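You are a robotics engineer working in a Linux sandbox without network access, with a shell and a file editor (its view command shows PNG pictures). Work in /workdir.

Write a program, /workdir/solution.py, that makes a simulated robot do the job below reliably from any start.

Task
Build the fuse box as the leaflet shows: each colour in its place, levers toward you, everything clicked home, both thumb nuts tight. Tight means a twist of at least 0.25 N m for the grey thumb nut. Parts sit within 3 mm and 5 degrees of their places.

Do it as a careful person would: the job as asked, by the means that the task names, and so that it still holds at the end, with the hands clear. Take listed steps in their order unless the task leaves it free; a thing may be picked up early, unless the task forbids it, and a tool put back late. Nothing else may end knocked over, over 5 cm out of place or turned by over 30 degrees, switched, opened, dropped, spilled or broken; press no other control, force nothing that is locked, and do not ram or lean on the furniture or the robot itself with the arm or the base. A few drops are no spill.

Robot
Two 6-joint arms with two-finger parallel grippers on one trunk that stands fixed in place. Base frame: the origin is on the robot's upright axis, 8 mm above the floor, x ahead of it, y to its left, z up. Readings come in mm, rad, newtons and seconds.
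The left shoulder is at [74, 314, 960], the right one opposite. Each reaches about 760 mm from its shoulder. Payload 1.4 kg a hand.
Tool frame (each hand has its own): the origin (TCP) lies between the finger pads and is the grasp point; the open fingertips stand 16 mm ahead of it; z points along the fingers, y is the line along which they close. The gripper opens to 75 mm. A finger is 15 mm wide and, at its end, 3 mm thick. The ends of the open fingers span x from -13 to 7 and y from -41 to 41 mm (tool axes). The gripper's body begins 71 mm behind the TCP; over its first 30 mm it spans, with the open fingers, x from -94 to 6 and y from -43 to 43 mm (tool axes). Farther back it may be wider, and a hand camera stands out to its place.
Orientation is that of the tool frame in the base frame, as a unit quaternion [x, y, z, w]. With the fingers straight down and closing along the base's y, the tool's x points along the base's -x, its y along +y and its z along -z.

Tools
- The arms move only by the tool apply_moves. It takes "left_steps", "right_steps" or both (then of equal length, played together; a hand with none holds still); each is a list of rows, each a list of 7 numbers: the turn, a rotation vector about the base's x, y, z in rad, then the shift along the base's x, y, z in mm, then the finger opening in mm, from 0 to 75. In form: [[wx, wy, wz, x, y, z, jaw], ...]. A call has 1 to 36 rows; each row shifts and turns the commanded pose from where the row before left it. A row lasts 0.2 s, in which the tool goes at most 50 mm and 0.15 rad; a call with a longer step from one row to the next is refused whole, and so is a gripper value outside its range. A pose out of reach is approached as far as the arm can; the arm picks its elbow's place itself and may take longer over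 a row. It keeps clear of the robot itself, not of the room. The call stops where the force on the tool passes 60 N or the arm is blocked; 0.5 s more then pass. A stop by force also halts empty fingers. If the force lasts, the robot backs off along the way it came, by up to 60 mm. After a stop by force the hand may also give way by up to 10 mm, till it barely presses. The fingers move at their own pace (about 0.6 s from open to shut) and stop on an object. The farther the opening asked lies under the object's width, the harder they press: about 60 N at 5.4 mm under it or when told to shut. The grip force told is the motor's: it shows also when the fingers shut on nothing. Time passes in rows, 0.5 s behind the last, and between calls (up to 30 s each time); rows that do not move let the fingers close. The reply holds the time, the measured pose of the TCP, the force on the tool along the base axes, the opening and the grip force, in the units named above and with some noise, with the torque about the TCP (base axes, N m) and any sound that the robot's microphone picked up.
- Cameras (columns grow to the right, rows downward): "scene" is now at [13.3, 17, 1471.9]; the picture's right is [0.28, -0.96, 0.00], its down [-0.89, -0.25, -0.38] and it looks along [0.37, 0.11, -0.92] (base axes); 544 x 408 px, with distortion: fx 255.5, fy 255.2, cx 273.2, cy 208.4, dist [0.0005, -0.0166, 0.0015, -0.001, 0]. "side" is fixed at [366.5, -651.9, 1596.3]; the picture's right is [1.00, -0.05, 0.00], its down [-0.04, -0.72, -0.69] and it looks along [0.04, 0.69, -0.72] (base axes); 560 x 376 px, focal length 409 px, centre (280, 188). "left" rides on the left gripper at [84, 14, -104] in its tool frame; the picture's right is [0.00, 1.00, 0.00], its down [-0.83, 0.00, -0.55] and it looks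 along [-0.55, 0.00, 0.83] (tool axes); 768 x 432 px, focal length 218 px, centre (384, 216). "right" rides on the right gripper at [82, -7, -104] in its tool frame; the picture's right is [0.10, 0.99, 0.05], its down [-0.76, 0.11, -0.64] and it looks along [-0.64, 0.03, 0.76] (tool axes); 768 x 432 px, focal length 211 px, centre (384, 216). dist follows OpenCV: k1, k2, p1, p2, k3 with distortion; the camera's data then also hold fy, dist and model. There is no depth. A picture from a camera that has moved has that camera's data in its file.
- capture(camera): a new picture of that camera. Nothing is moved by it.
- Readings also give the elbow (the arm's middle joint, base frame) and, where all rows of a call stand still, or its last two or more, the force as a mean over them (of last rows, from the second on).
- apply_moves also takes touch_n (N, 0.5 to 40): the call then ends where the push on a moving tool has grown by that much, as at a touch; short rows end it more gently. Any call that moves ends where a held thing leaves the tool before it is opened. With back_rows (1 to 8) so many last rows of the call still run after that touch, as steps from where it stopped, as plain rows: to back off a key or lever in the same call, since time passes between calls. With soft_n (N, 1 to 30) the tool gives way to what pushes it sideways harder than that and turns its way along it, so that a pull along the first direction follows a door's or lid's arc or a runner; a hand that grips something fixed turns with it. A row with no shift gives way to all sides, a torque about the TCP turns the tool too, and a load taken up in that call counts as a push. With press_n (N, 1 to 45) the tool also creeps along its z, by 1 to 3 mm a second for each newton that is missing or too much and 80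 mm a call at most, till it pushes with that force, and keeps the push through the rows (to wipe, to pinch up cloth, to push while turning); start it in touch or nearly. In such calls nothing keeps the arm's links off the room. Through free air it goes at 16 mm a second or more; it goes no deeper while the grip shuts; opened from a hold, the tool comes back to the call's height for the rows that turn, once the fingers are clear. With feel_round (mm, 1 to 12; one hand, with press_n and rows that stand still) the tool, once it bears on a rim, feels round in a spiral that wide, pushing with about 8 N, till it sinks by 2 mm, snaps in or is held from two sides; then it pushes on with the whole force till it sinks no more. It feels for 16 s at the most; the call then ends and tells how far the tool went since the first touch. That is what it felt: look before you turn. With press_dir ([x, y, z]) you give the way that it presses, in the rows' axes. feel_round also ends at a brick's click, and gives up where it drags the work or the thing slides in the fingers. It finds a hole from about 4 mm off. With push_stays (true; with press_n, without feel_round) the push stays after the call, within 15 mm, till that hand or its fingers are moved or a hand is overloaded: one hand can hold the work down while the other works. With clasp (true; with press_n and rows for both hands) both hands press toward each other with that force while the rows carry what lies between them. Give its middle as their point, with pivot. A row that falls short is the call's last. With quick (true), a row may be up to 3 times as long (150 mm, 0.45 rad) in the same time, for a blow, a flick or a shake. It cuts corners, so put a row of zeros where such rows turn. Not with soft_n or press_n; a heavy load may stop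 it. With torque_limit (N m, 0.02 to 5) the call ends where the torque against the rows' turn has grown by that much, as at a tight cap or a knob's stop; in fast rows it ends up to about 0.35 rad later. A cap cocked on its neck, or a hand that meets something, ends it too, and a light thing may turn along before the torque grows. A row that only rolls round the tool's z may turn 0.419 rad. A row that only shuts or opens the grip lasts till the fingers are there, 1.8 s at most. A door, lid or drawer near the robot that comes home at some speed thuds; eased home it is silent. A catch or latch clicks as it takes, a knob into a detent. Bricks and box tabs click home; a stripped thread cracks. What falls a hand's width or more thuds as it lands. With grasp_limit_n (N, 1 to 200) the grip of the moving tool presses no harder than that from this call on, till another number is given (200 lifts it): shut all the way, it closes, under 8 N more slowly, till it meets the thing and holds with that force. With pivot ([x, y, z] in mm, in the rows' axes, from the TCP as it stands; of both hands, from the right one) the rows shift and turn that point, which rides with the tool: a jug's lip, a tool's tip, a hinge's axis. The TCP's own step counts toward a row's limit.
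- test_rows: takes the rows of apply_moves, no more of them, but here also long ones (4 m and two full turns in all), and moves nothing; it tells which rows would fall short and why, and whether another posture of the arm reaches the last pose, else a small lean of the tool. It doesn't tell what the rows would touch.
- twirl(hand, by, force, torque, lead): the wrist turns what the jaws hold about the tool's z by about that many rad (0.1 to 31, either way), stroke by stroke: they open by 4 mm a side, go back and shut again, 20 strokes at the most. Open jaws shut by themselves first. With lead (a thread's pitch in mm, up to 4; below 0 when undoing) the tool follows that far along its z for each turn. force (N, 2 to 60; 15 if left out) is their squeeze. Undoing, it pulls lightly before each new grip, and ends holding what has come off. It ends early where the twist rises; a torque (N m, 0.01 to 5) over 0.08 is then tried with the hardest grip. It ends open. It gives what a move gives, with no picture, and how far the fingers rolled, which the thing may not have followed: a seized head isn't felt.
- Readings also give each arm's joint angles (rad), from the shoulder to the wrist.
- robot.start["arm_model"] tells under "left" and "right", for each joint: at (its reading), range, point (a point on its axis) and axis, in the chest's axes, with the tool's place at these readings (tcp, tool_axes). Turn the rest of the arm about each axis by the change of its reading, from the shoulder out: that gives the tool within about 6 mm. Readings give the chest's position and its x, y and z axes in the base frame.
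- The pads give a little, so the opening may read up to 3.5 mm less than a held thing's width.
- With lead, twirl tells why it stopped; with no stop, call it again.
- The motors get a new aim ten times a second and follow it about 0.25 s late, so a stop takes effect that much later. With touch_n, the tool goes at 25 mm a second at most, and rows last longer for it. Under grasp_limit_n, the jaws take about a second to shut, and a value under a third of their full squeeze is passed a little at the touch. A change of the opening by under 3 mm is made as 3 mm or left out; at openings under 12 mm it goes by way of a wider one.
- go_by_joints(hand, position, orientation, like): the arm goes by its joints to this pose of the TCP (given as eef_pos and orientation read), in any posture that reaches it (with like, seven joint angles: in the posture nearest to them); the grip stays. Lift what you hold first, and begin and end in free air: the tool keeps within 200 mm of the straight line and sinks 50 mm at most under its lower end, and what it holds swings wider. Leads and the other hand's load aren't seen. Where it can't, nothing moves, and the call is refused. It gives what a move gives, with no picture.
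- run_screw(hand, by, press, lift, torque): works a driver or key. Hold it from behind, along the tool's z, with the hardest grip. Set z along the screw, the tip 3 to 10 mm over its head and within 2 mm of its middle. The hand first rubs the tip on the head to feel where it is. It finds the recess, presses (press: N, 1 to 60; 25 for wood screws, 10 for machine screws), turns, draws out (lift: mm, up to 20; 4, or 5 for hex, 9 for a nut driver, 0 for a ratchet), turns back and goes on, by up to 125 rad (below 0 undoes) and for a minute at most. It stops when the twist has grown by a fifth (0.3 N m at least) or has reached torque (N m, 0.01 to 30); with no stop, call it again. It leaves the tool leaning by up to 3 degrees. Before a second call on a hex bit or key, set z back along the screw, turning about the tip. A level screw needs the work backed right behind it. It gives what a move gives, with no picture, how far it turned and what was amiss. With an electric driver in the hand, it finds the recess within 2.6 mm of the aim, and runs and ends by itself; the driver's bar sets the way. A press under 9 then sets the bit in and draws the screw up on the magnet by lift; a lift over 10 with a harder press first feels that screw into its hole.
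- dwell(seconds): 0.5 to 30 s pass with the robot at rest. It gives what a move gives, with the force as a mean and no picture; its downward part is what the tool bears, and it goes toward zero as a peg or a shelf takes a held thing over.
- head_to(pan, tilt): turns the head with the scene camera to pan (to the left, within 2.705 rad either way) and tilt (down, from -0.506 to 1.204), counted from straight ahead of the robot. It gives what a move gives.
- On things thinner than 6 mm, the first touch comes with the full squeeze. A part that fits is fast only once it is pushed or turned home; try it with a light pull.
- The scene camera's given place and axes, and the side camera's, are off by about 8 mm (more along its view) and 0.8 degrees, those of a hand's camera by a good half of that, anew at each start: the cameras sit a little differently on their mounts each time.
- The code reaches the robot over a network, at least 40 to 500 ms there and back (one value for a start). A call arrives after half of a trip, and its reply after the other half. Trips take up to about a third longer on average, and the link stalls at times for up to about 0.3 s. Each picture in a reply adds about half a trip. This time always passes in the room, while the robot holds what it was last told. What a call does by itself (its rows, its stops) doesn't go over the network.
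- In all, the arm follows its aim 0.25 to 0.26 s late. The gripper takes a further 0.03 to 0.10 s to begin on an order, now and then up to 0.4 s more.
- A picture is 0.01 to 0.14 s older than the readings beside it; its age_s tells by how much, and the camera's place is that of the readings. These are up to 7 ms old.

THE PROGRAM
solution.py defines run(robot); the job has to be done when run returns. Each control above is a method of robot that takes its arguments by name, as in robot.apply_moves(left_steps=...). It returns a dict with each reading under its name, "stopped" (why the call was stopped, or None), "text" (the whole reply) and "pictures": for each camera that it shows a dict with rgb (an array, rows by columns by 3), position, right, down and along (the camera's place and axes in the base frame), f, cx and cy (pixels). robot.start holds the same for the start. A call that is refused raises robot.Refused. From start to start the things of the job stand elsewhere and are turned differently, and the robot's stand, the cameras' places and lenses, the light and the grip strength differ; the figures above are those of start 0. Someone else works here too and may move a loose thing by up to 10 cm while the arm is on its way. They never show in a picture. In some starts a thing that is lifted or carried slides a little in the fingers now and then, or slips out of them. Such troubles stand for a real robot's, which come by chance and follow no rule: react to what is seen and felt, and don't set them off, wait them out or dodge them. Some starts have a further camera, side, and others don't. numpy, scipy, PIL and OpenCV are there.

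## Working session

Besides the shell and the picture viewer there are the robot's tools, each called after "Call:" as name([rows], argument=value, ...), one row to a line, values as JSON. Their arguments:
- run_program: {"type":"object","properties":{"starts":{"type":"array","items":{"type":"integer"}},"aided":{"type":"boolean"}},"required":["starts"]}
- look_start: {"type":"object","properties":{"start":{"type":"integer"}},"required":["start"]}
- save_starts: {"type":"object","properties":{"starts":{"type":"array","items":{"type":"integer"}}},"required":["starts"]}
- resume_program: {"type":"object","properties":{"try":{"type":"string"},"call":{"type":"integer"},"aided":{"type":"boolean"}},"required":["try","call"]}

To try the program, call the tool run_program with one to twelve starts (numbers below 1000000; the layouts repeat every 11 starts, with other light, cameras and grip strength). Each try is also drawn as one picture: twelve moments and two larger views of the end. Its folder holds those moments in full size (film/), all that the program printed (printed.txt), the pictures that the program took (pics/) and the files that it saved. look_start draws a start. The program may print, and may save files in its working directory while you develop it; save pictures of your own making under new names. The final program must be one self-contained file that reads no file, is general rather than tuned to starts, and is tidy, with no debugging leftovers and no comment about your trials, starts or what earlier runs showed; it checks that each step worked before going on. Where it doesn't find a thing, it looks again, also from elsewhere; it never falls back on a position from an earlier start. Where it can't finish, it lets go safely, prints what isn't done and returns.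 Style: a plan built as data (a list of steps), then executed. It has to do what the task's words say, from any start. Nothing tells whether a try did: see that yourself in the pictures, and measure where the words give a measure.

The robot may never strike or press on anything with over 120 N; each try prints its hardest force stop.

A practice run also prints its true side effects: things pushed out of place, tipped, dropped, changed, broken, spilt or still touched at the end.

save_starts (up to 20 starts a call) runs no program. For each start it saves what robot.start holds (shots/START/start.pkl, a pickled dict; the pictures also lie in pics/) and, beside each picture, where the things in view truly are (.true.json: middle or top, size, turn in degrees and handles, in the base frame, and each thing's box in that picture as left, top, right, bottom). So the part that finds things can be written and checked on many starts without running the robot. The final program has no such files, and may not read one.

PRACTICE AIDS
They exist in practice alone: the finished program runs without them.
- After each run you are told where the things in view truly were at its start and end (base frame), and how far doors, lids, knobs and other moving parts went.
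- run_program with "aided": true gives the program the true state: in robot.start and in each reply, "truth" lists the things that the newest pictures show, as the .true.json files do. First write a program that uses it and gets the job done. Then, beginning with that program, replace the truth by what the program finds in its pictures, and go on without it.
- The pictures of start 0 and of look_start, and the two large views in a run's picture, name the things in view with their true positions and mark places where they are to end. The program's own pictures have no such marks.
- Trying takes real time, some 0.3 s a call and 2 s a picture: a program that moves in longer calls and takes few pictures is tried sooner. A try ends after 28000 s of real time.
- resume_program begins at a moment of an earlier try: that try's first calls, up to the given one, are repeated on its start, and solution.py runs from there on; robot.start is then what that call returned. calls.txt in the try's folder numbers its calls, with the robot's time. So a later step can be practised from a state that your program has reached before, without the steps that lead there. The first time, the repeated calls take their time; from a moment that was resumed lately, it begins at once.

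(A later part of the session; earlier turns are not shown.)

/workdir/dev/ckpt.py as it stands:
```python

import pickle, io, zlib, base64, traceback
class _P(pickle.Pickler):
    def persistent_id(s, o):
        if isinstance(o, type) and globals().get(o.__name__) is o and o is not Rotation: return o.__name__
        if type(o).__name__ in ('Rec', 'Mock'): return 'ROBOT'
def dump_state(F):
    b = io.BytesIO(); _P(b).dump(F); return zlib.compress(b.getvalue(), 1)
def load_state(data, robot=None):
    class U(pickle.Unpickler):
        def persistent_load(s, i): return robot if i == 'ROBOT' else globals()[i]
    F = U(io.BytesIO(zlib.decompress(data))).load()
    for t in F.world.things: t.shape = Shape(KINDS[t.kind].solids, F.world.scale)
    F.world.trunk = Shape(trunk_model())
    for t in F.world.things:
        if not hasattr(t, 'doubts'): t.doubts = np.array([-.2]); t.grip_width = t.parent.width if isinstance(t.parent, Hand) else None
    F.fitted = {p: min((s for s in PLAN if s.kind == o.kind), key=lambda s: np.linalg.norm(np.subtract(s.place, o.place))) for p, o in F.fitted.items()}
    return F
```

```bash
cd /workdir && cat src/i_move.py
```

```text
# --------------------------------------------------------------------------------------------
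# Moving and looking
# --------------------------------------------------------------------------------------------

TOUCH = 5.5     # N; an upward force over this is more than the joints' friction
DETOURS = [(0, 0), (60, 0), (0, 60), (60, 60), (120, 0), (0, 120), (120, 60)]   # toward the arm's root, away from the other hand


class Setback(Exception):
    """An action did not work out; the step looks again and tries anew."""


def facing(side, point):
    """The tool at a point, fingers down, camera toward the arm's root."""
    x, y, _ = np.asarray(point) - ROOT[side]
    return shift(point) @ turn('z', np.arctan2(y, x) / DEG) @ turn('y', 180)


def between(A, B, mm, degrees=6.0):
    """Poses on the straight way from A to B, at most so far apart."""
    distance, angle = apart(A, B)
    count = int(max(distance / mm, angle / degrees)) + 1
    return [nudge(A, gap(A, B) * (k + 1) / count) for k in range(count)]


def swing(side, a, b, mm=42.0, degrees=7.8):
    """Poses on the way from one set of joint angles to another, at most so far apart."""
    poses = linkage(side, np.linspace(a, b, 21))[0]
    distance, angle = np.max([apart(A, B) for A, B in zip(poses, poses[1:])], axis=0) * 20
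    return list(linkage(side, np.linspace(a, b, int(max(distance / mm, angle / degrees)) + 2)[1:])[0])


class Crew:
    """The robot's two hands at work in the world."""

    def __init__(self, robot):
        self.robot, self.world = robot, World(robot.start)
        self.hands = list(self.world.hands.values())
        self.snaps = 0

    def other(self, hand):
        return self.hands[hand is self.hands[0]]

    def play(self, hand, aims, rest=1, **options):
        """Leads the hand through these aims, which are poses as the arm reads them.  Returns the last reply."""
        aims = [hand.aim, *aims]
        aims += aims[-1:] * rest
        rows = [[*np.roll(gap(A, B), 3).tolist(), float(hand.jaw)] for A, B in zip(aims, aims[1:])]
        for first in range(0, len(rows), 36):
            reply = self.robot.apply_moves(**{hand.side + '_steps': rows[first:first + 36]}, **options)
            hand.aim = aims[min(first + 36, len(rows))]
            self.snaps += any(word in reply['text'].partition('heard')[2] for word in ('snap', 'click'))
            for each in self.hands:
                each.read(reply)
            reached = reading_pose(reply, hand.side)
            if reply['stopped'] or 'out of reach' in reply['text'] or apart(reached, hand.aim)[0] > 10 + 2.5 * abs(hand.force[2]):
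                hand.aim = reached
                if not options:
                    raise Setback(f"the {hand.side} arm {reply['stopped'] or 'fell short'}")
                break
        return reply

    def open(self, hand, width, **options):
        hand.jaw = min(width, 75.0)
        self.play(hand, [], rest=2, **options)

    def aim_for(self, hand, T):
        """The aim that brings the tool truly to a pose, or as near to it as the arm reaches."""
        for _ in range(60):
            q, margin = hand.reach(T)
            if margin > 1:
                return linkage(hand.side, q)[0]
            if (q > LOWEST + 0.01).all() and (q < HIGHEST - 0.01).all():
                T = shift(-3 * unit((apply(T, WRIST) - ROOT[hand.side]) * [1, 1, 0])) @ T
            else:
                q = np.clip(q, LOWEST + 0.03, HIGHEST - 0.03)
                T = nudge(T, gap(T, linkage(hand.side, q + hand.arm.bends(q))[0] @ hand.rel) * [0, 0, 0, 0.3, 0.3, 0.3])
        raise Setback('a pose is out of reach')

    def aimed_pose(self, hand):
        """Where the tool would truly be if it were at its aim."""
        q = joints(hand.side, hand.aim)[0]
        return linkage(hand.side, q + hand.arm.bends(q))[0] @ hand.rel

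    def straight(self, hand, A, B, pace):
        aims = [self.aim_for(hand, T) for T in [A] + between(A, B, pace)]
        return [T for a, b in zip(aims, aims[1:]) for T in between(a, b, 40)]

    def line(self, hand, T, pace=20.0, **options):
        return self.play(hand, self.straight(hand, self.aimed_pose(hand), T, pace), **options)

    def step(self, hand, vector, pace=20.0, **options):
        return self.line(hand, shift(vector) @ self.aimed_pose(hand), pace, **options)

    def settle(self, hand, T, tolerance, points=None, tries=8):
        """Corrects the aim till the points (tool frame) are where this pose has them.  Returns their miss."""
        points = np.array([[0, -15, TIP], [0, 15, TIP]]) if points is None else points
        for attempt in range(tries + 1):
            miss = np.linalg.norm((apply(T, points) - apply(hand.pose, points)) * [1, 1, 0.5], axis=1).max()
            if miss < tolerance * (1 + 0.05 * attempt) or attempt == tries or self.held_up(hand):
                return miss
            self.line(hand, nudge(self.aimed_pose(hand), gap(hand.pose, T) * (0.9 if miss > 2 else 0.65)))

    def held_up(self, hand):
        """Whether something keeps the hand from its aim."""
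        return hand.force[2] > TOUCH or np.linalg.norm(gap(hand.pose, self.aimed_pose(hand))[:2]) > 4

    def room_between(self, hand, poses, sunk=0.0):
        """For each pose of a hand, about its distance from the other arm, even if that sinks so far.

        The robot keeps its arms apart as it reads them, so that counts as well as where they truly are."""
        other = self.other(hand)
        true = [poses, np.array([other.pose, raised(other.pose, -sunk)])]
        read = [linkage(each.side, each.reach(T)[0])[0] for each, T in zip((hand, other), true)]
        return np.min([least_gap(arm_balls(hand.side, A), arm_balls(other.side, B)) for A, B in (true, read)], axis=(0, 2))

    def free(self, hand, poses, relief):
        """Whether the hand, with what it holds, is well clear of everything at each pose."""
        poses, part = np.array(poses), self.world.held_by(hand)
        clear = np.isfinite(relief.cost(poses, hand.width, 3) + relief.cost(poses, max(hand.jaw, hand.width), 3))
        if part:
            clear &= relief.over(poses @ part.rel, skin(part.shape.solids, 12), 3).min(1) > 0
        return clear

    def clear_above(self, hand, T, relief):
        """The lowest pose over T at which the hand is well clear."""
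        poses = [raised(T, height) for height in range(0, 200, 4)]
        return poses[np.argmax(np.r_[self.free(hand, poses, relief)[:-1], True])]

    def way_to(self, hand, T, relief, sunk=0.0):
        """Aims that take the hand to a pose that is well clear, over what is in the way and round the other arm."""
        start = self.aimed_pose(hand)
        lifted = self.clear_above(hand, start, relief)
        rooms = self.room_between(hand, np.array([lifted, T]), sunk)
        enough = min(rooms[0] - 3, max(rooms[1] - 3, -5), 14 + sunk / 2)

        def detour(end, room, inward, aside, level):
            wrist = apply(end, WRIST)
            ways = unit(np.array([ROOT[hand.side] - wrist, wrist - apply(self.other(hand).pose, WRIST)]) * [1, 1, 0])
            return shift([inward, aside] @ ways * (room < 200) + max(level - end[2, 3], 0) * UP) @ end

        for sideways, extra in itertools.product(DETOURS, (-np.inf, 0, 25, 50, 80, 120, 170)):
            level = max(lifted[2, 3], T[2, 3]) + extra
            A, B = (detour(end, room, *sideways, level) for end, room in zip((lifted, T), rooms))
            up = self.straight(hand, start, lifted, 25) + self.straight(hand, lifted, A, 25)
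            a, b = (joints(hand.side, aim)[0] for aim in (up[-1], self.aim_for(hand, B)))
            way = swing(hand.side, a + hand.arm.bends(a), b + hand.arm.bends(b), 10, 4)
            way = np.array(between(lifted, A, 10) + way + between(B, T, 10)[:-1])
            if self.room_between(hand, way, sunk).min() > enough and self.free(hand, raised(way, 2), relief).all():
                return up + swing(hand.side, a, b) + self.straight(hand, B, T, 25)

    def travel(self, hand, T, relief):
        aims = self.way_to(hand, T, relief)
        if not aims:
            raise Setback(f'there is no free way for the {hand.side} hand')
        self.play(hand, aims)

    def park(self, hand):
        T = facing(hand.side, [240, 520 * np.sign(ROOT[hand.side][1]), 970])
        if apart(hand.aim, T)[0] > 60:
            self.travel(hand, T, self.world.relief())

    def photo(self, hand):
        view = View(self.robot.capture(camera=hand.side)['pictures'][hand.side])
        view.develop(hand.gain, hand.palette)
        return view

    def look(self, hand, *things):
        """Takes a picture and corrects the estimates by it.  The things named may have slid."""
        view = self.photo(hand)
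        self.world.enter(hand, view)
        for thing in things:
            self.world.catch_up(hand, view, thing)
        self.world.observe(hand, view)
        return view

    def examine(self, hand, part):
        """Looks at a part from near by, to make sure of where and which way round it is."""
        view = self.look(hand, part)
        view.own = [item for item in view.own if item[0] is not part.shape]
        search = Search([view], self.world, [part])
        if part.shown >= 25:
            if not isinstance(part.parent, Hand) and (part.support < 0.12 or search.has_moved(part)):
                self.world.lose(part)
                raise Setback(f'the {part.kind} is not where it was')
            if not self.make_out(search, part):
                raise Setback(f'the {part.kind} is another way round')
        return view

    def make_out(self, search, part):
        """Adds what the views tell about which way round a part is.  Tells whether the estimate stands."""
        poses, odds = search.rivals(part)
        part.doubts = np.maximum(part.doubts + odds, -1)
        if part.doubts.max() < 0.02:
            return True
        self.world.put(part, poses[part.doubts.argmax()], part.parent, spread(1.0, 40 / part.shape.radius))
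        part.doubts = np.array([-min(part.doubts.max(), 0.15)])
        return False

    def vantage(self, hand, target, distance, relief, toward=UP, unlike=()):
        """A tool pose whose camera sees the target from about this distance and direction, and its cost."""
        turns = np.array([turn('x', side) @ turn('y', -pitch) @ turn('z', roll) for side in (-50, -25, 0, 25, 50)
                          for pitch in range(-15, 61, 15) for roll in range(-105, 106, 30)])
        rays = unit(np.array([[0, -0.3, 1], [-0.5, -0.25, 1], [0.5, -0.25, 1]]))
        factors = np.repeat([1, 1.25, 1.55, 1.9], len(rays))
        aims = apply(hand.camera.rel, np.tile(rays, (4, 1)) * distance * factors[:, None])
        poses = (facing(hand.side, target) @ turns[:, None] @ np.array([shift(-aim) for aim in aims])).reshape(-1, 4, 4)
        sight = (poses @ hand.camera.rel)[:, :3, 3] - target
        cost = 3 * np.tile(factors, len(turns)) - 4 * unit(sight) @ unit(toward) + reach_cost(hand, poses) * 2
        cost += 0.15 * abs(hand.reach(poses)[0] - hand.arm.q).max(1)
        for view in unlike:
            cost += 2.5 * np.exp(-(np.linalg.norm(unit(sight) - unit(view.pose[:3, 3] - target), axis=1) / 0.5) ** 2)
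        some = np.argsort(cost)[:min(600, np.isfinite(cost).sum())]
        line = target + unit(sight[some])[:, None] * np.arange(25, 150, 8)[:, None]
        cost[some] += 4 * (relief.over(np.eye(4)[None], line.reshape(-1, 3), 0).reshape(len(some), -1).min(1) < 0)
        for centre, radius in zip(apply(self.other(hand).pose, BALLS[2:, :3]), BALLS[2:, 3]):
            cost[some] += 2 * (np.linalg.norm(line - centre, axis=2).min(1) < 0.8 * radius)
        return poses[some], cost[some]

    def look_at(self, hand, target, distance, blind=False, **wishes):
        """Brings the camera before a target.  `blind`: keeps over the height that any part may have."""
        self.go_before(hand, target, distance, blind, **wishes)
        return self.look(hand)

    def go_before(self, hand, target, distance, blind=False, **wishes):
        world = self.world
        poses, cost = self.vantage(hand, target, distance, world.relief(), **wishes)
        extra = [(Shape([block(600, 330, (0, blind), 'unknown')]), world.board.pose)] if blind else []
        extra += [(part.shape, part.pose) for part in [world.held_by(self.other(hand))] if part]
        relief = world.relief(extra=extra)
        if not world.held_by(hand):
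            hand.jaw = 15.0
        room = self.room_between(hand, poses, 25)
        cost += relief.cost(poses, 15, 4) + np.where(room > 32, 40 / np.maximum(room, 32), np.inf)
        for k in np.argsort(cost)[:min(40, np.isfinite(cost).sum()):8]:
            aims = self.way_to(hand, poses[k], relief, 25)
            if aims:
                return self.play(hand, aims)
        raise Setback('there is no place to look from')

    def find_kit(self):
        """Finds the box roughly with the head's camera."""
        world = self.world
        for pan in (None, 0, -0.4, 0.4):
            if pan is not None:
                self.robot.head_to(pan=pan, tilt=1.1)
            view = View(self.robot.capture(camera='scene')['pictures']['scene'])
            likeness, T = find_base(view, world.kit_shapes(), shift(480, 0, 748) @ turn('z', -90), 360, range(-40, 41, 4))
            if likeness > 0.45:
                world.put(world.board, T, None, spread(0, 0))
                world.put(world.base, T, world.board, spread(0, 0))
                return world.doubt()
        raise Setback('the box is not in sight')

    def tour(self, hand):
        """The spots that a hand looks at in a survey, with distances and directions."""
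        k = -np.sign(ROOT[hand.side][1])
        spots = [(0, 0, 330, 0.3, -0.6), (0, 0, 280, 0.9, 0), (0, 0, 280, -0.3, -0.6), (70, 190, 250, 0, 0),
                 (230, 130, 260, -0.3, -0.1), (380, 130, 260, 0.5, -0.2), (400, -30, 260, 0.4, -0.2),
                 (300, -40, 250, 0, -0.7), (200, -70, 250, -0.2, 0)]
        board = self.world.board.pose
        return [(apply(board, [k * x, y, 10]), distance, board[:3, :3] @ [k * a, b, 1]) for x, y, distance, a, b in spots]

    def survey(self):
        """Learns the arms' errors, the kit's size and colours, and where the parts lie."""
        world, taken = self.world, []
        for hand in self.hands:
            home = facing(hand.side, [240, 520 * np.sign(ROOT[hand.side][1]), 970])
            self.play(hand, swing(hand.side, joints(hand.side, hand.aim)[0], joints(hand.side, home)[0]))
        self.find_kit()
        for hand in self.hands:
            for number, (target, distance, toward) in enumerate(self.tour(hand)):
                self.go_before(hand, target, distance, 95 if number else 130, toward=toward)
                view = self.photo(hand)
                world.enter(hand, view)
                if number == 0 or number < 3 and not world.base.seen:
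                    world.assume(hand, world.base, find_base(view, world.kit_shapes(), world.base.pose, 90, range(-9, 10, 3))[1])
                world.observe(hand, view)
                taken.append((hand, hand.width, view))
            self.park(hand)
            hand.gain, hand.palette = learn_colours([view for each, _, view in taken if each is hand], world.items())
        world.doubt()
        for hand, width, view in taken:
            parked = hand.arm.q
            view.develop(hand.gain, hand.palette)
            hand.open_to(width)
            world.enter(hand, view)
            world.observe(hand, view)
            hand.arm.read(parked)
        world.fix_scale()
        search = Search([view for *_, view in taken], world)
        search.explain(world.items()[:-1])
        T, support = search.settle(Shape(leaflet_model(208, 'white')), world.scenery()[-1][1], (12, 12, 8, 5, 3))
        if support > 0.15:
            world.leaflet_rel = inv(world.board.pose) @ T
        self.spot(search, world.parts)

    def spot(self, search, parts):
        """Finds these parts in the search's views.  Devices that lie on their side are told apart last."""
        world = self.world
        for lying in (False, True):
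            for part in parts:
                kind = KINDS[part.kind]
                if part.rel is not None:
                    continue
                search.explain(world.items())
                rests = kind.rests[:1] if part.kind in ROW and not lying else kind.rests
                T = search.find(part, rests, kind.paints + ('white',) * (lying and part.kind in ROW), 0.35 if lying else 0.45)
                if T is not None:
                    world.put(part, T, world.board, spread(1.0, 40 / part.shape.radius))
                    part.doubts = np.array([kind.unlikeliness(T) - kind.unlikeliness(T @ A) for A in kind.look_alikes])
                    self.make_out(search, part)
```

```bash
cd /workdir && cat src/j_work.py src/k_job.py
```

```text
# --------------------------------------------------------------------------------------------
# Handling parts
# --------------------------------------------------------------------------------------------

IN_HAND = np.array([0.8, 0.15, 0.8, 0.7 * DEG, 1.5 * DEG, 0.7 * DEG])    # how a part may shift when it is gripped
HARD_PUSH = 48.0    # N
TWIST = 0.42        # N m
DITHER = [(0, 0), (0, 0), (1, 0), (-1, 0), (0, 1), (0, -1), (1.7, 1), (-1.7, -1), (1.7, -1), (-1.7, 1)]


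class Fitter(Crew):
    def __init__(self, robot):
        super().__init__(robot)
        self.fitted = {}

    def seat(self, step):
        return self.world.base.pose @ shift(np.array(step.place) * self.world.scale)

    def nearest_hand(self, point):
        free = [hand for hand in self.hands if not self.world.held_by(hand)]
        return min(free, key=lambda hand: np.linalg.norm(point - ROOT[hand.side]))

    def seek(self, parts):
        """Looks for lost parts: where they were last, then all over the table."""
        world, views = self.world, []
        rounds = [[(self.nearest_hand(p), np.r_[p[:2], world.ground(p)[0]], distance, UP) for distance in (240, 280, 280, 320)]
                  for p in (part.last_place for part in parts) if p is not None]
        rounds += [[(hand, *spot) for spot in self.tour(hand)] for hand in self.hands]
        for spots in rounds:
            for hand, target, distance, toward in spots:
                self.park(self.other(hand))
                views.append(self.look_at(hand, target, distance, 95, toward=toward, unlike=views))
            self.spot(Search(views, world), parts)
            if all(part.rel is not None for part in parts):
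                return

    def take(self, hand, part, grasp):
        """Shuts the fingers on a part and makes it the hand's.  The pads centre it and square it up."""
        world, grasps = self.world, grasps_of(part.kind, self.world.scale)
        G, width = grasps.poses[grasp], grasps.widths[grasp]
        self.open(hand, 0)
        if not width - 4.5 < hand.width < width + 5 or hand.width < 0.8:
            missed = f'the fingers shut to {hand.width:.1f} mm, not {width:.1f} mm'
            self.open(hand, max(width, hand.width) + 9)
            if not isinstance(part.parent, Hand):
                world.lose(part)
            raise Setback(missed)
        off = gap(shift(PAD_MIDDLE), inv(hand.pose) @ part.pose @ G @ shift(PAD_MIDDLE)) * [1, 0, 1, 0, 1, 0]
        pads = hand.pose @ shift(PAD_MIDDLE)
        world.put(part, pads @ twist(off) @ shift(-PAD_MIDDLE) @ inv(G), hand, IN_HAND, pads)
        part.grasp, part.grip_width = grasp, hand.width

    def pick(self, part, leg):
        world, hand, grasps = self.world, leg.hand, grasps_of(part.kind, self.world.scale)
        G = grasps.poses[leg.grasp]
        self.park(self.other(hand))
        world.put(part, leg.pose, part.parent, spread(1.5, 60 / part.shape.radius, 0.4))
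        relief, hand.jaw = world.relief(), grasps.openings[leg.grasp]

        def tool():
            return off_ground(world, slanted(part.pose, G[None], leg.slant), hand.jaw)[0]

        hand.open_to(hand.jaw)
        height = self.clear_above(hand, raised(tool(), 16), relief)[2, 3] - tool()[2, 3]
        self.travel(hand, raised(tool(), height), relief)
        views = [self.examine(hand, part)]
        for side in (1, -1):
            if part.doubts.max() > -0.3:
                self.go_before(hand, part.centre, 170, toward=side * part.pose[:3, 2] * [1, 1, 0] + 0.7 * UP, unlike=views)
                views.append(self.examine(hand, part))
        if len(views) > 1:
            hand.jaw = grasps.openings[leg.grasp]
            self.travel(hand, raised(tool(), height), relief)
            self.look(hand)
        self.settle(hand, raised(tool(), height - 6), 1.0)
        self.look(hand)
        self.settle(hand, raised(tool(), height - 6), 1.0)
        self.step(hand, (6 - height) * UP, 8)
        self.look(hand)
        if self.settle(hand, tool(), 0.8, tries=3) > 2.5:
            raise Setback(f'the fingers do not get round the {part.kind}')
        self.take(hand, part, leg.grasp)
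        self.step(hand, 3 * UP, 3)
        self.line(hand, self.clear_above(hand, self.aimed_pose(hand), world.relief()), 12)
        self.check_grip(hand)
        self.examine(hand, part)

    def check_grip(self, hand):
        part = self.world.held_by(hand)
        if part and hand.width < min(0.8 + part.grip_width / 4, part.grip_width - 0.8):
            self.world.lose(part)
            raise Setback(f'the {part.kind} has slipped out')

    def check_hold(self, hand, part, *things):
        """Sees how the part sits in the fingers."""
        self.check_grip(hand)
        self.world.loosen(part, IN_HAND * 0.5, hand.pose @ shift(PAD_MIDDLE))
        self.look(hand, part, *things)

    def let_go(self, hand, part, parent, T):
        """Opens the fingers and lifts them.  The part is expected to come to rest at T."""
        self.open(hand, max(hand.width + 9, 15))
        distance, angle = apart(part.pose, T)
        self.line(hand, raised(self.aimed_pose(hand), 10), 10)
        self.world.put(part, T, parent, spread(1 + distance / 3, 50 / part.shape.radius + angle / 2))
        self.line(hand, self.clear_above(hand, raised(self.aimed_pose(hand), 5), self.world.relief()), 10)
        self.look(hand, self.world.base, part)

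    def lay(self, part, leg):
        world, hand, relief = self.world, part.parent, self.world.relief()
        self.park(self.other(hand))
        self.travel(hand, self.clear_above(hand, leg.pose @ inv(part.rel), relief), relief)
        self.check_hold(hand, part)
        self.settle(hand, raised(leg.pose @ inv(part.rel), 4), 1.5, apply(part.rel, part.shape.corners))
        self.lower(hand, (leg.pose @ inv(part.rel))[2, 3] - 0.7)
        self.ease(hand)
        self.let_go(hand, part, world.board, part.pose)

    def hand_over(self, part, leg):
        world, giver, taker, grasps = self.world, part.parent, leg.hand, grasps_of(part.kind, self.world.scale)
        G, relief = grasps.poses[leg.grasp], world.relief()
        self.park(taker)
        self.travel(giver, leg.pose @ inv(part.rel), relief)
        self.check_hold(giver, part)
        taker.jaw = grasps.openings[leg.grasp] + 4
        self.travel(taker, part.pose @ G @ shift(0, 0, -60), relief)
        self.examine(taker, part)
        for back, tolerance in ((35, 3), (18, 1.2), (0, 0.8)):
            self.settle(taker, part.pose @ G @ shift(0, 0, -back), tolerance)
            self.look(taker)
        self.look(giver)
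        self.settle(taker, part.pose @ G, 0.8)
        self.take(taker, part, leg.grasp)
        self.open(giver, giver.width + 12)
        self.line(giver, self.aimed_pose(giver) @ shift(0, 0, -50), 12)
        self.look(giver)
        self.park(giver)

    def fit(self, part, leg, step):
        """Lowers a held part into its place, a little to another side each time that it does not go in."""
        world, hand, relief, snaps = self.world, part.parent, self.world.relief(), self.snaps

        def tool(height, x=0.0, y=0.0):
            return self.seat(step) @ shift(x, y, height) @ leg.pose @ inv(part.rel)

        def align(T, tolerance, tries=8):
            self.settle(hand, T, tolerance, apply(part.rel, part.shape.corners), tries)

        def look(*things):
            for eye in eyes:
                self.look(eye, *things)

        def height():
            corners = apply(part.rel, part.shape.corners)
            return np.percentile((apply(hand.pose, corners) - apply(tool(0), corners))[:, 2], 70)

        self.park(self.other(hand))
        self.travel(hand, self.clear_above(hand, tool(step.entry, step.aside), relief), relief)
        world.loosen(world.base, spread(0.5, 0.2, 0.1))
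        self.check_hold(hand, part, world.base)
        for level in np.arange(step.entry + 2, height() + 12, 16)[::-1]:
            align(tool(min(level, max(height(), step.entry + 2)), step.aside), 1.8, 3)
        for x, y in DITHER:
            eyes = self.watch(hand, part) + [hand]
            for tolerance in (1.0, 0.6):
                look()
                align(tool(step.entry, x + step.aside / 10, y), tolerance)
            self.lower(hand, tool(step.release)[2, 3])
            if height() > step.release + step.proud:
                self.rub(hand, part)
                self.lower(hand, tool(step.release)[2, 3])
            world.loosen(part, IN_HAND, hand.pose @ shift(PAD_MIDDLE))
            look()
            if height() < step.release + 4.5:
                break
            self.step(hand, (tool(max(step.entry + 1, height() + 3))[2, 3] - self.aimed_pose(hand)[2, 3]) * UP, 6)
            world.loosen(world.base, spread(1, 0.4, 0.1))
            self.check_hold(hand, part, world.base)
        else:
            raise Setback(f'the {part.kind} does not go into its place')
        self.park(self.other(hand))
        if step.snaps and self.snaps == snaps:
            wrist = abs(leverage(hand.side, hand.arm.q, PAD_MIDDLE)[3:, 2]).max()
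            self.press(hand, min(HARD_PUSH, 4 / wrist), PAD_MIDDLE)
        self.ease(hand)
        self.let_go(hand, part, world.base, self.seat(step) @ shift(0, 0, step.thread) @ leg.pose)
        if self.snaps == snaps if step.snaps else not self.in_place(part, step):
            print('push home', _fmt(inv(self.seat(step) @ leg.pose) @ part.pose), part.support)
            if step.push:
                self.push_home(part, step)
            if not step.thread and 'busbar' not in step.kind and (self.snaps == snaps if step.snaps else not self.in_place(part, step)):
                raise Setback(f'the {part.kind} is not home')

    def in_place(self, part, step):
        """Whether a part is seen to sit in its place, or on the thread over it."""
        middle = shift(part.shape.middle)
        offs = [gap(self.seat(step) @ middle, part.pose @ twin @ middle) for twin in KINDS[part.kind].twins]
        off = min(offs, key=lambda off: np.linalg.norm(off[3:]))
        if step.thread:
            off[2], off[5] = max(off[2] - step.thread - 2, 0), 0
        return part.seen and np.linalg.norm(off[:3]) < 2.5 and np.linalg.norm(off[3:]) < (4.5 + step.thread) * DEG

    def watch(self, hand, part):
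        """Brings the other hand's camera to see a held part from the side.  Lists that hand if it gets there."""
        watcher, top = self.other(hand), apply(part.pose, part.shape.high * UP)
        side = unit(np.cross(UP, hand.camera.pose[:3, 3] - hand.pose[:3, 3]))
        try:
            self.go_before(watcher, top, 190, toward=side * np.sign(side @ (ROOT[watcher.side] - top)) + UP)
        except Setback:
            return []
        return [watcher]

    def lower(self, hand, level):
        """Goes down in short steps till the tool is at a level, or touches something."""
        for _ in range(12):
            if hand.force[2] < TOUCH and hand.pose[2, 3] > level + 0.7:
                self.step(hand, max(level - hand.pose[2, 3], -4) * UP, 2, rest=2)

    def rub(self, hand, part):
        """Circles and twists a part that bears lightly on a rim, so that it finds its way in."""
        start, centre = self.aimed_pose(hand), shift(part.centre)
        sizes, angles = np.sin(np.linspace(0, np.pi, 24)), np.arange(24) * 50 * DEG
        moves = [shift(2.8 * size * np.cos(a), 2.8 * size * np.sin(a), 0) @ turn('z', 1.2 * size * np.sin(0.6 * a))
                 for size, a in zip(sizes, angles)]
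        self.play(hand, [self.aim_for(hand, centre @ move @ inv(centre) @ start) for move in moves], rest=2)
        self.world.loosen(self.world.base, spread(0.5, 0.2, 0.1))

    def push_home(self, part, step):
        """Pushes a part down with shut fingertips."""
        world, relief = self.world, self.world.relief()

        def tip():
            return apply(self.seat(step), np.array(step.push) * world.scale)

        turns = np.array([turn('x', side) @ turn('y', -pitch) @ turn('z', roll) @ shift(0, 0, -TIP) for side in (-20, 0, 20)
                          for pitch in range(0, 51, 5) for roll in range(-90, 91, 15)])
        ways = []
        for hand in self.hands:
            poses = facing(hand.side, tip()) @ turns
            above = raised(poses, part.centre[2] - apply(self.seat(step), part.shape.middle)[2] + 5)
            cost = reach_cost(hand, poses) + relief.cost(above, 0) + 8 * (1 + poses[:, 2, 2]) + abs(poses[:, 2, 1])
            ways.append((cost.min(), hand, poses[np.argmin(cost)]))
        _, hand, T = min(ways, key=lambda way: way[0])
        T = shift(-tip()) @ T
        self.park(self.other(hand))
        self.open(hand, 0)
        high = self.clear_above(hand, shift(tip()) @ T, relief)
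        height = high[2, 3] - T[2, 3] - tip()[2]
        self.travel(hand, high, relief)
        self.look(hand, world.base)
        self.settle(hand, shift(tip() + (height - 5) * UP) @ T, 1.0, [[0, 0, TIP]])
        self.step(hand, (5 - height) * UP, 4)
        self.look(hand)
        self.lower(hand, hand.pose[2, 3] - 8)
        self.press(hand, HARD_PUSH if step.snaps else 20, [0, 0, TIP])
        self.step(hand, 25 * UP)
        world.put(part, raised(part.pose, apply(self.seat(step), part.shape.middle)[2] - part.centre[2]), world.base, spread(2, 2))
        self.look(hand, world.base)

    def press(self, hand, force, point):
        """Pushes straight down ever harder, till something snaps home or the force is reached, and eases off."""
        snaps, start, load = self.snaps, hand.aim, np.zeros(3)
        out = unit((apply(hand.pose, WRIST) - ROOT[hand.side]) * [1, 1, 0])
        for _ in range(16):
            if self.snaps > snaps or hand.force[2] > force - 1.5:
                break
            aside = hand.force * [1, 1, 0] - 0.75 * out * (out @ hand.force)    # friction shows most along the arm
            load += min(4.5, force - hand.force[2]) * UP - 0.6 * aside
            self.play(hand, between(hand.aim, braced(hand.side, start, load, point), 5, 2.5), rest=2)
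        self.play(hand, between(hand.aim, start, 8, 4), rest=2)
        return self.snaps > snaps

    def ease(self, hand):
        for _ in range(5):
            if hand.force[2] > 3:
                self.step(hand, 0.55 * hand.force[2] * UP, 6, rest=2)

    def longest_stroke(self, step, relief, opening):
        """The hand and grasp that turn a nut the farthest in one stroke, and the stroke's headings."""
        found, headings = [], np.arange(540, 0, -7.5)
        for hand, lean in itertools.product(self.hands, range(-20, 56, 5)):
            G = shift(0, 0, 13) @ turn('y', 180 - lean) @ shift(-PAD_MIDDLE)
            poses = self.seat(step) @ np.array([turn('z', heading) for heading in headings]) @ G
            cost = np.maximum(reach_cost(hand, poses), reach_cost(hand, raised(poses, 15))) + relief.cost(poses, opening)
            for count in range(4, 25):
                worst = np.lib.stride_tricks.sliding_window_view(cost, count).max(1)
                first = np.argmin(worst)
                found.append((worst[first] + 60 / count + abs(lean) / 50, hand, G, headings[first:first + count]))
        cost, *stroke = min(found, key=lambda stroke: stroke[0])
        if not np.isfinite(cost):
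            raise Setback('no hand can turn the nut')
        return stroke

    def tighten(self, part, step):
        """Runs a nut down with a grip that slips before the thread is hurt, then twists it tight."""
        world, opening = self.world, 2 * part.shape.high[0] + 9
        hand, G, headings = self.longest_stroke(step, world.relief([part]), opening)
        print('stroke', hand.side, headings[[0, -1]], _fmt(G))

        def tool(heading):
            return self.seat(step) @ turn('z', heading) @ G

        def swivel(headings, **options):
            return self.play(hand, [self.aim_for(hand, tool(heading)) for heading in headings], **options)

        def grip(heading, force):
            world.loosen(part, spread(0.2, 1, 3), part.pose)
            world.loosen(world.base, spread(0.5, 0.2, 0.1))
            self.look(hand)
            self.settle(hand, tool(heading), 1.0, [PAD_MIDDLE], 3)
            self.open(hand, 0, grasp_limit_n=force)
            if abs(hand.width - opening + 10) > 4:
                raise Setback('the fingers miss the nut')

        self.park(self.other(hand))
        hand.jaw = opening
        self.travel(hand, self.clear_above(hand, raised(tool(headings[0]), 20), world.relief()), world.relief())
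        self.look(hand, world.base)
        self.settle(hand, raised(tool(headings[0]), 18), 1.5, [PAD_MIDDLE], 3)
        self.line(hand, tool(headings[0]), 8)
        for _ in range(int(6000 / np.ptp(headings))):
            grip(headings[0], 18)
            t0 = hand.torque[2]
            reply = swivel(headings, torque_limit=0.15)
            print('nut', t0, hand.torque, hand.force.round(), hand.width, reply['stopped'], _fmt(inv(self.seat(step)) @ part.pose), round(part.support, 2), _fmt(world.base.rel))
            snug = reply['stopped'] or hand.torque[2] > 0.15
            self.open(hand, opening)
            at = np.argmin([apart(tool(heading), hand.pose)[1] for heading in headings])
            self.line(hand, tool(headings[at]))
            swivel(headings[at::-1])
            if snug:
                grip(headings[0], 200)
                heading, out = headings[0], []
                while hand.torque[2] < TWIST and heading > headings[-1]:
                    heading -= 1.5
                    swivel([heading], rest=2)
                    out.append(float(hand.torque[2]))
                print('final', out)
                tight = hand.torque[2] >= TWIST
                swivel([heading + 2])
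                self.open(hand, opening)
                if tight:
                    return self.line(hand, self.clear_above(hand, raised(self.aimed_pose(hand), 20), world.relief()), 10)
                swivel(headings[headings > heading][::-1])
        raise Setback('the nut does not get tight')

    def bring(self, step):
        """Takes a part of the step's kind from where it lies to its place.  Tells whether that has worked."""
        shunned, part, leg, setbacks = [], None, None, 0
        for _ in range(30):
            try:
                if leg and leg.then and sits_well(self.world, part):
                    leg = leg.then
                else:
                    part, leg = self.choose(step, shunned)
                if leg.action == 'pick':
                    shunned.append((leg.hand, leg.grasp))
                    self.pick(part, leg)
                elif leg.action == 'lay':
                    self.lay(part, leg)
                elif leg.action == 'pass':
                    self.hand_over(part, leg)
                else:
                    self.fit(part, leg, step)
                    if step.thread:
                        self.tighten(part, step)
                    self.fitted[part] = step
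                    return True
            except Setback as trouble:
                print(f'{step.kind}: {trouble}')
                leg, setbacks = None, setbacks + 1
                if setbacks > 3 or 'does not go' in str(trouble):
                    break
        return False

    def choose(self, step, shunned):
        """The part that is easiest to bring, and its next leg."""
        for hand in self.hands:
            self.check_grip(hand)
        loose = [part for part in self.world.parts if part.kind == step.kind and part not in self.fitted]
        if all(part.rel is None for part in loose):
            self.seek(loose)
        held = [part for part in loose if isinstance(part.parent, Hand)]
        goal = raised(self.seat(step), step.release)
        ways = [(part, Route(self.world, part, goal, shunned).next_leg()) for part in held or loose if part.rel is not None]
        if not any(leg for _, leg in ways):
            raise Setback('no way to bring it is found' if ways else 'it is not in sight')
        return min((way for way in ways if way[1]), key=lambda way: way[1].cost)


# --------------------------------------------------------------------------------------------
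# The job
# --------------------------------------------------------------------------------------------

@dataclass(frozen=True)
class Step:
    kind: str
    place: tuple            # in the box
    entry: float            # the height over its place at which the part is lined up
    aside: float = 0.0      # how far to the right it stays until then, to pass its neighbour
    release: float = 0.0    # the height at which it is let go, if the fingers cannot follow it down
    push: tuple = None      # the point on it where fingertips can push it home
    snaps: bool = False     # whether it clicks when it is home
    proud: float = 1.6      # how high it may stand before that push without being caught on a rim
    thread: float = 0.0     # the height from which it is screwed down


def device_step(kind, slot, entry=8):
    return Step(kind, (slot * PITCH, 0, 6.2), entry, aside=4, push=(0, 3, 64), snaps=True, proud=4.5)


PLAN = [
    Step('grommet', (-43.5, 80.25, 5), 20, release=8, push=(0, 0, 16.2)),
    Step('grommet', (43.5, 80.25, 5), 20, release=8, push=(0, 0, 16.2)),
    Step('earth bar', (0, EARTH_Y, 15.8), 12, push=(0, 0, 15), snaps=True, proud=3.5),
    device_step('switch', -4.5),
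    *[device_step(colour, slot) for slot, colour in enumerate(ROW[:-1], -3)],
    device_step(ROW[-1], 5, entry=22),
    Step('blue busbar', (0, 39.1, 48.8), 9, push=(0, 0, 11), snaps=True),
    Step('brown busbar', (0, -39.1, 48.8), 9, push=(0, 0, 11), snaps=True),
    Step('cover', (0, 0, 22.3), 19, push=(0, -30, 42.9)),
    Step('strip', (0, STRIP_Y, 65.2), 5, push=(0, 0, 9.8), snaps=True),
    Step('nut', (-STUD_X, STUD_Y, 65.2), 16, release=7, thread=7),
    Step('nut', (STUD_X, STUD_Y, 65.2), 16, release=7, thread=7),
]


def run(robot):
    fitter = Fitter(robot)
    fitter.survey()
    for step in PLAN:
        fitter.bring(step)
```

```bash
cd /workdir && cat dev/build.py exp/all.py exp/mix.py dev/runmock.py dev/tr.sh; cat dev/ed.py q
```

```text
"""build.py [final] | [exp file] [run start call]"""
import sys, glob, base64
src = ''.join(open(f).read() for f in sorted(glob.glob('/workdir/src/*.py'), key=lambda f: f.replace('_', ' ')))
a = sys.argv[1:]
if a != ['final']:
    for n in ('rec', 'trace', 'ckpt', 'tail'): src += open(f'/workdir/dev/{n}.py').read()
    src += '\n' + open(f'/workdir/exp/{a[0]}.py').read()
    resume = None
    if len(a) > 1:
        f = glob.glob(f'/workdir/runs/{int(a[1]):03d}_start{a[2]}*/ck{int(a[3]):04d}_*.bin')[0]; print(f)
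        resume = (int(a[3]), base64.b64encode(open(f, 'rb').read()))
    src += f'\nRESUME = {resume!r}\n'
compile(src, 'solution.py', 'exec'); open('/workdir/solution.py', 'w').write(src); print(len(src))
def experiment(F):
    for step in PLAN:
        if step in F.fitted.values(): continue
        if not F.bring(step):
            say('failed', step.kind, F.robot.n)
            if any(F.world.held_by(h) for h in F.hands) or 'busbar' not in step.kind: break
def experiment(F):
    for step in PLAN if layout(F) in (6,8) else PLAN[:3]+PLAN[15:]:
        if not F.bring(step):
            say('failed', step.kind, F.robot.n)
            if any(F.world.held_by(h) for h in F.hands): break
"""runmock.py SV first last : runs PLAN[first:last] on a mock, earlier parts placed"""
exec(open('/workdir/dev/lib.py').read()); exec(open('/workdir/dev/mock.py').read()); exec(open('/workdir/dev/trace.py').read())
def mockup(a,first):
    F0=load_state(open(f'/workdir/dev/sv/{a}.ck','rb').read()); W0=F0.world; st=int(a.split('_')[1])
    M=Mock(st%11,dict(scale=W0.scale,board=W0.board.pose,parts=[],leaflet=W0.leaflet_rel)); F=Fitter(M); W=F.world
    W.correct(np.r_[W0.scale-1,np.zeros(STATES-1)]); W.put(W.board,W0.board.pose,None,spread(0,0)); W.put(W.base,W0.board.pose,W.board,spread(0,0)); W.doubt(); W.cov*=.02; W.fix_scale(); W.leaflet_rel=W0.leaflet_rel
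    for p,q in zip(W.parts,W0.parts):
        if q.rel is not None: W.put(p,q.pose,W.board,spread(1,1))
    for step in PLAN[:first]:
        p=[p for p in W.parts if p.kind==step.kind and p not in F.fitted][0]; F.fitted[p]=step; W.put(p,F.seat(step),W.base,spread(.3,.3))
    M.things=[[p.kind,p.pose.copy()]+[1]*(p in F.fitted) for p in W.parts if p.rel is not None]
    return F,M
if len(sys.argv)>3:
  first,last=map(int,sys.argv[1:3])
  for a in sys.argv[3:]:
    F,M=mockup(a,first); t=time.time()
    for step in PLAN[first:last]:
        if not F.bring(step): print('FAILED',step.kind)
    print('start',a,'calls',M.calls,'pics',M.pics,'time',round(time.time()-t),flush=True)
#!/bin/sh
# tr.sh RUN STARTS... : only troubles, with the line before
r=$1; shift
for s in "$@"; do echo "== $s"; grep -B1 -E '!!|##|missing \[.+\]' --no-group-separator /workdir/runs/0${r}_start$s/trace.txt | grep -v "^   off" | cut -c1-${W:-170} | awk '!s[$0]++' | head -${N:-40}; done
import re
def sub(f,a,b,n=1):
    p=f'/workdir/src/{f}.py' if '/' not in f else f; s=open(p).read(); assert s.count(a)>=1,(f,a); assert n!=1 or s.count(a)==1,(f,a,s.count(a)); open(p,'w').write(s.replace(a,b))
def fn(f,name,new):
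    """replaces a def (method or function) by name; new='' deletes it"""
    p=f'/workdir/src/{f}.py' if '/' not in f else f; L=open(p).read().split('\n')
    i=[k for k,l in enumerate(L) if re.match(r'\s*(def|class) '+name+r'\b',l)]; assert len(i)==1,(name,i); i=i[0]
    ind=len(L[i])-len(L[i].lstrip()); j=i+1
    while j<len(L) and (not L[j].strip() or len(L[j])-len(L[j].lstrip())>ind): j+=1
    if new:
        while not L[j-1].strip(): j-=1
    open(p,'w').write('\n'.join(L[:i]+(new.strip('\n').split('\n') if new else [])+L[j:]))
#!/bin/bash
OMP_NUM_THREADS=1 python3 /workdir/dev/q.py "$1"
```

```bash
cd /workdir && cat dev/lib.py; ls dev exp; ls runs/017_start6 | head -60
```

```text
import sys,time,os; sys.path.insert(0,'/workdir/dev')
from base import *
for f in sorted(glob.glob('/workdir/src/*.py'),key=lambda f:f.replace('_',' ')): exec(compile(open(f).read(),f,'exec'))
toolpose=reading_pose
def rundir(run,start=None): return glob.glob(f'/workdir/runs/{run:03d}_start'+('*' if start is None else str(start)))[0]
def overlay(v,E,s=2,win=None,Ms=None):
    o=cv2.resize(v.rgb.astype(np.uint8),None,fx=s,fy=s,interpolation=cv2.INTER_CUBIC)
    for j,e in enumerate(E):
        off=e.places-(e.pixels*e.normal).sum(1)[:,None]; g=(e.trust*np.exp(-.5*off**2)).max(1) if len(off) else []
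        for p,q in zip(e.pixels,g): cv2.circle(o,(int((p[0]*s-.5)*16),int((p[1]*s-.5)*16)),16 if s>=2 else 8,(0,255,0) if q>.25 else (255,0,0),-1,cv2.LINE_AA,4)
    if win: o=o[int(win[1]*s):int(win[3]*s),int(win[0]*s):int(win[2]*s)]
    return o
def loadlog(run,start=None):
    L=[]
    for f in sorted(glob.glob(rundir(run,start)+'/log[0-9]*.pkl')): L+=pickle.load(open(f,'rb'))
    return L
def decode(p): return dict(p,rgb=cv2.imdecode(p['rgb'],1)[:,:,::-1].copy())
def logviews(run,st,flipped=False):
    out=[]; last=None
    for e in loadlog(run,st):
        if 'left_eef_pos' in e['r']: last=e['r']
        if e['name']=='capture':
            for c,p in e['r']['pictures'].items():
                p=decode(p); v=View(flip(p) if flipped and c in SIDES else p); v.cam=c; v.last=last; v.e=e; v.pic=p
                if c in SIDES: v.tool=toolpose(last,c); v.w=last[c+'_gripper_width']
                out.append(v)
    return out
def load9(st):
    """views of run 9 in the board's frame"""
    C=pickle.load(open(f'/workdir/dev/c9_{st}.pkl','rb')); V=logviews(9,st)[1:]; K=inv(C['board'])
    for v,P,T in zip(V,C['poses'],C['tools']):
        v.pose=K@P; v.own=[(Shape(fingers_model(v.w,range(3))),K@T),(Shape(palm_model(v.w)),K@T)]
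    sh={k:Shape(KINDS[k].solids,C['scale']) for k in KINDS}
    return V,sh,[(sh['board'],np.eye(4)),(sh['base'],K@C['base']),(Shape(table_model()),np.eye(4))],C
exec(open('/workdir/dev/ckpt.py').read())
def fmt(T): return f"{T[:3,3].round(1).tolist()} {np.degrees(rotvec(T)).round(1).tolist()}"
def ck(run,st,n): return load_state(open(glob.glob(rundir(run,st)+f'/ck{n:04d}_*')[0],'rb').read())
def extra_text(r):
    return ' | '.join(l for l in r['text'].split('\n') if l and l!='taken' and not l.startswith(('left','right','clock','chest','head pan','stops so far')))
def calls(L,a,b,name=None):
    for e in L:
        if not a<=e['n']<=b: continue
        r=e['r']; kw=e['kw']
        if e['name']=='capture':
            s=''
            if name: s=' '.join(f"{t['centre']} y{t['yaw']:.0f} t{t['tilt']} {t['foot_top_z']}" for t in r.get('truth',[]) if name in t['name']).replace('.0','')
            if 'things' in e:
                B=inv(e['things'][1][1]); s+=''.join(f" | {k} {fmt(B@T)} {n} {u:.2f}" for k,T,n,u,h in e['things'] if h)+f" base {e['things'][1][3]:.2f}"
            print(e['n'],'cap',kw['camera'][0],s); continue
        h=kw.get('hand') or ('left' if 'left_steps' in kw else 'right'); rows=np.array(kw.get(h+'_steps',[[0]*7]),float)
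        print(e['n'],h[0],len(rows),rows[:,3:6].sum(0).round(1).tolist(),{k:v for k,v in kw.items() if 'steps' not in k and k!='press_dir'} or '','->',np.array(r[h+'_eef_pos']).tolist(),'F',np.round(r.get(h+'_mean force',r[h+'_wrist_force'])).astype(int).tolist(),'w',r[h+'_gripper_width'],extra_text(r)[:170])
def eview(e):
    c=e['kw']['camera']; v=View(decode(e['r']['pictures'][c]))
    if 'cam' in e: v.pose=e['cam']; v.develop(e['gain'],np.array([e['palette'][i] if n in GROUND else c for i,(n,c) in enumerate(PAINTS.items())],np.float32))
    return v
@cache
def kshape(k,s): return Shape(KINDS[k].solids,s)
def eitems(e):
    B=e['things'][0][1]
    return [(kshape(k,e['scale']),T) for k,T,*_ in e['things']]+[(Shape(fingers_model(w,range(3))+palm_model(w)),T) for T,w in e['hands'].values()]+[(Shape(table_model()),B),(Shape(leaflet_model(208,'white')),B@e['leaflet'])]
def show(L,ns,name='a',win=(234,20,534,220),s=2,mode='side',cols=None):
    ims=[]; D={e['n']:e for e in L}
    for n in ns:
        e=D[n]; v=eview(e); x0,y0,x1,y1=win or (0,0,*v.size)
        up=lambda a:np.ascontiguousarray(cv2.resize(np.clip(a,0,255).astype(np.uint8),None,fx=s,fy=s,interpolation=cv2.INTER_CUBIC)[::-1,::-1])
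        im=up(v.rgb[y0:y1,x0:x1]); more=[]
        if 'things' in e and mode!='raw':
            d=Drawing(v,eitems(e),(np.array([x0,y0]),np.array([x1,y1])),fine=max(int(s),1))
            if mode=='side': more=[up(d.rgb)]
            else:
                f=d.face[::-1,::-1]; m=(f!=np.roll(f,1,0))|(f!=np.roll(f,1,1)); m&=(np.add.outer(np.arange(len(m)),np.arange(m.shape[1]))%3==0); im[m]=(255,0,255)
        cv2.putText(im,str(n),(3,14),0,.5,(255,0,0),1); ims+=[im]+more
    sheet(ims,cols or 2,name)
def moves(L,name,tol=1.6):
    last=[]
    for e in L:
        if e['name']!='capture': continue
        for t in e['r'].get('truth',[]):
            if name in t['name'] and not any(np.abs(np.array(t['centre'])-c).max()<tol for c in last):
                last.append(t['centre']); print(e['n'],t['centre'],t['yaw'],t['tilt'],t['foot_top_z'])
def sounds(L): print([(e['n'],extra_text(e['r'])[:60]) for e in L if extra_text(e['r'])])
def tcalls(L,a,b,name,ref=None):
    """compact calls; truth of the nearest `name` to the held part, in the frame of the truth `ref`=(name, kit xyz of its centre)"""
    out=[]; R=None
    for e in L:
        r=e['r']; kw=e['kw']
        if ref and 'things' in e:
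            for t in r.get('truth',[]):
                if ref[0] in t['name']: B=e['things'][1][1]; R=pose(B[:3,:3],np.array(t['centre'])-B[:3,:3]@(np.array(ref[1])*e['scale']))
        if not a<=e['n']<=b: continue
        if e['name']=='capture':
            s=f"\n{e['n']} cap{kw['camera'][0]}"
            if 'things' in e:
                B=inv(e['things'][1][1]); H=[(k,T,n,u) for k,T,n,u,h in e['things'] if h]
                for k,T,n,u in H:
                    c=apply(T,kshape(k,e['scale']).middle); s+=f" est{apply(B,c).round(1).tolist()}{np.degrees(rotvec(B@T)).round(1).tolist()} {n}/{u:.2f}"
                    tt=[t for t in r.get('truth',[]) if name in t['name']]
                    if tt:
                        t=min(tt,key=lambda t:np.linalg.norm(t['centre']-c)); s+=f" true{(apply(inv(R),t['centre']) if R is not None else np.array(t['centre'])).round(1).tolist()} y{t['yaw']:.0f} t{t['tilt']}"
                s+=f" b{e['things'][1][3]:.2f}"
            out.append(s.replace(', ',',')); continue
        h=kw.get('hand') or ('left' if 'left_steps' in kw else 'right'); rows=np.array(kw.get(h+'_steps',[[0]*7]),float)
        out.append(f" | {rows[:,3:6].sum(0).round().astype(int).tolist()}F{np.round(r.get(h+'_mean force',r[h+'_wrist_force'])).astype(int).tolist()}".replace(', ',',')+(f" w{r[h+'_gripper_width']}" if abs(rows[:,:6]).max()<1e-9 else '')+extra_text(r)[:70])
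    print(''.join(out))
def crops(items,name='a',size=300,cols=4,mode='side',margin=10):
    """items: (entry, kind[, index]) -> real|model crops around that thing"""
    ims=[]
    for e,kind in items:
        v=eview(e); C=[T for k,T,*_ in e['things'] if k==kind]; T=min(C,key=lambda T:np.linalg.norm(T[:3,3]-apply(v.pose,[0,-30,150])))
        lo,hi=v.window([(kshape(kind,e['scale']),T)],margin); c=(lo+hi)//2; r=min(max(hi-lo)//2,214); c=np.clip(c,r,v.size-r); lo,hi=c-r,c+r
        up=lambda a:np.ascontiguousarray(cv2.resize(np.clip(a,0,255).astype(np.uint8),(size,size),interpolation=cv2.INTER_CUBIC)[::-1,::-1])
        im=up(v.rgb[lo[1]:hi[1],lo[0]:hi[0]]); cv2.putText(im,str(e['n']),(3,14),0,.5,(255,0,0),1); ims.append(im)
        if mode=='side': ims.append(up(Drawing(v,eitems(e),(lo,hi),fine=3).rgb))
    sheet(ims,cols,name)
def near(L,kind,d=200):
    return [(e['n'],round(np.linalg.norm(T[:3,3]-e['cam'][:3,3])),round(float(u),2),(h or '-')[0]) for e in L if 'things' in e for k,T,n,u,h in e['things'] if k==kind and n>20 and np.linalg.norm(T[:3,3]-e['cam'][:3,3])<d]
exec(open('/workdir/dev/tune.py').read())
exec(open('/workdir/dev/det.py').read())
def cap(L,n): return min((e for e in L if 'things' in e),key=lambda e:abs(e['n']-n+.1))
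dev:
ba.py
base.py
build.py
bundle.py
c9_0.pkl
c9_1.pkl
c9_10.pkl
c9_2.pkl
c9_3.pkl
c9_4.pkl
c9_5.pkl
c9_6.pkl
c9_7.pkl
c9_8.pkl
c9_9.pkl
cache9.py
cal.pkl
cal2.pkl
cal9.py
ckpt.py
col1.pkl
col10.pkl
col3.pkl
col4.pkl
col6.pkl
col7.pkl
col9.py
comp.py
comp2.py
data8.py
det.py
det8.py
det9.py
ed.py
f9_0.pkl
f9_1.pkl
f9_10.pkl
f9_2.pkl
f9_3.pkl
f9_4.pkl
f9_5.pkl
f9_6.pkl
f9_7.pkl
f9_8.pkl
f9_9.pkl
far.py
find0.py
fit.py
fit8.py
found1.pkl
found10.pkl
found3.pkl
found4.pkl
found6.pkl
found7.pkl
init8.py
kin.py
lib.py
lib_old.py
mock.py
models0.py
params.pkl
q.py
rec.py
refit.py
rf11_4.pkl
rf11_9.pkl
rf12_4.pkl
rf12_7.pkl
runmock.py
simple.py
simple2.py
st1.pkl
st10.pkl
st3.pkl
st4.pkl
st6.pkl
st7.pkl
sv
sv.py
tail.py
tr.sh
trace.py
tune.py

exp:
all.py
e1.py
e2.py
mix.py
room.py
calls.txt
ck0041_pick.bin
ck0041_survey.bin
ck0051_lay.bin
ck0061_pick.bin
ck0073_fit.bin
ck0096_push_home.bin
ck0111_pick.bin
ck0124_lay.bin
ck0135_pick.bin
ck0146_fit.bin
ck0173_pick.bin
ck0185_fit.bin
ck0214_pick.bin
ck0227_lay.bin
ck0236_pick.bin
ck0247_fit.bin
ck0283_pick.bin
ck0295_fit.bin
ck0334_pick.bin
ck0344_fit.bin
ck0384_pick.bin
ck0395_fit.bin
ck0427_pick.bin
ck0441_fit.bin
ck0474_pick.bin
ck0488_fit.bin
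ck0519_pick.bin
ck0532_lay.bin
ck0544_pick.bin
ck0557_fit.bin
ck0598_pick.bin
ck0613_lay.bin
ck0623_pick.bin
ck0639_fit.bin
ck0678_pick.bin
ck0690_lay.bin
ck0700_pick.bin
ck0713_fit.bin
ck0756_pick.bin
ck0767_lay.bin
ck0779_pick.bin
ck0792_fit.bin
ck0830_pick.bin
ck0842_fit.bin
film
film.png
log00.pkl
log01.pkl
log02.pkl
log03.pkl
log04.pkl
pics
printed.txt
solution.py
trace.txt
```

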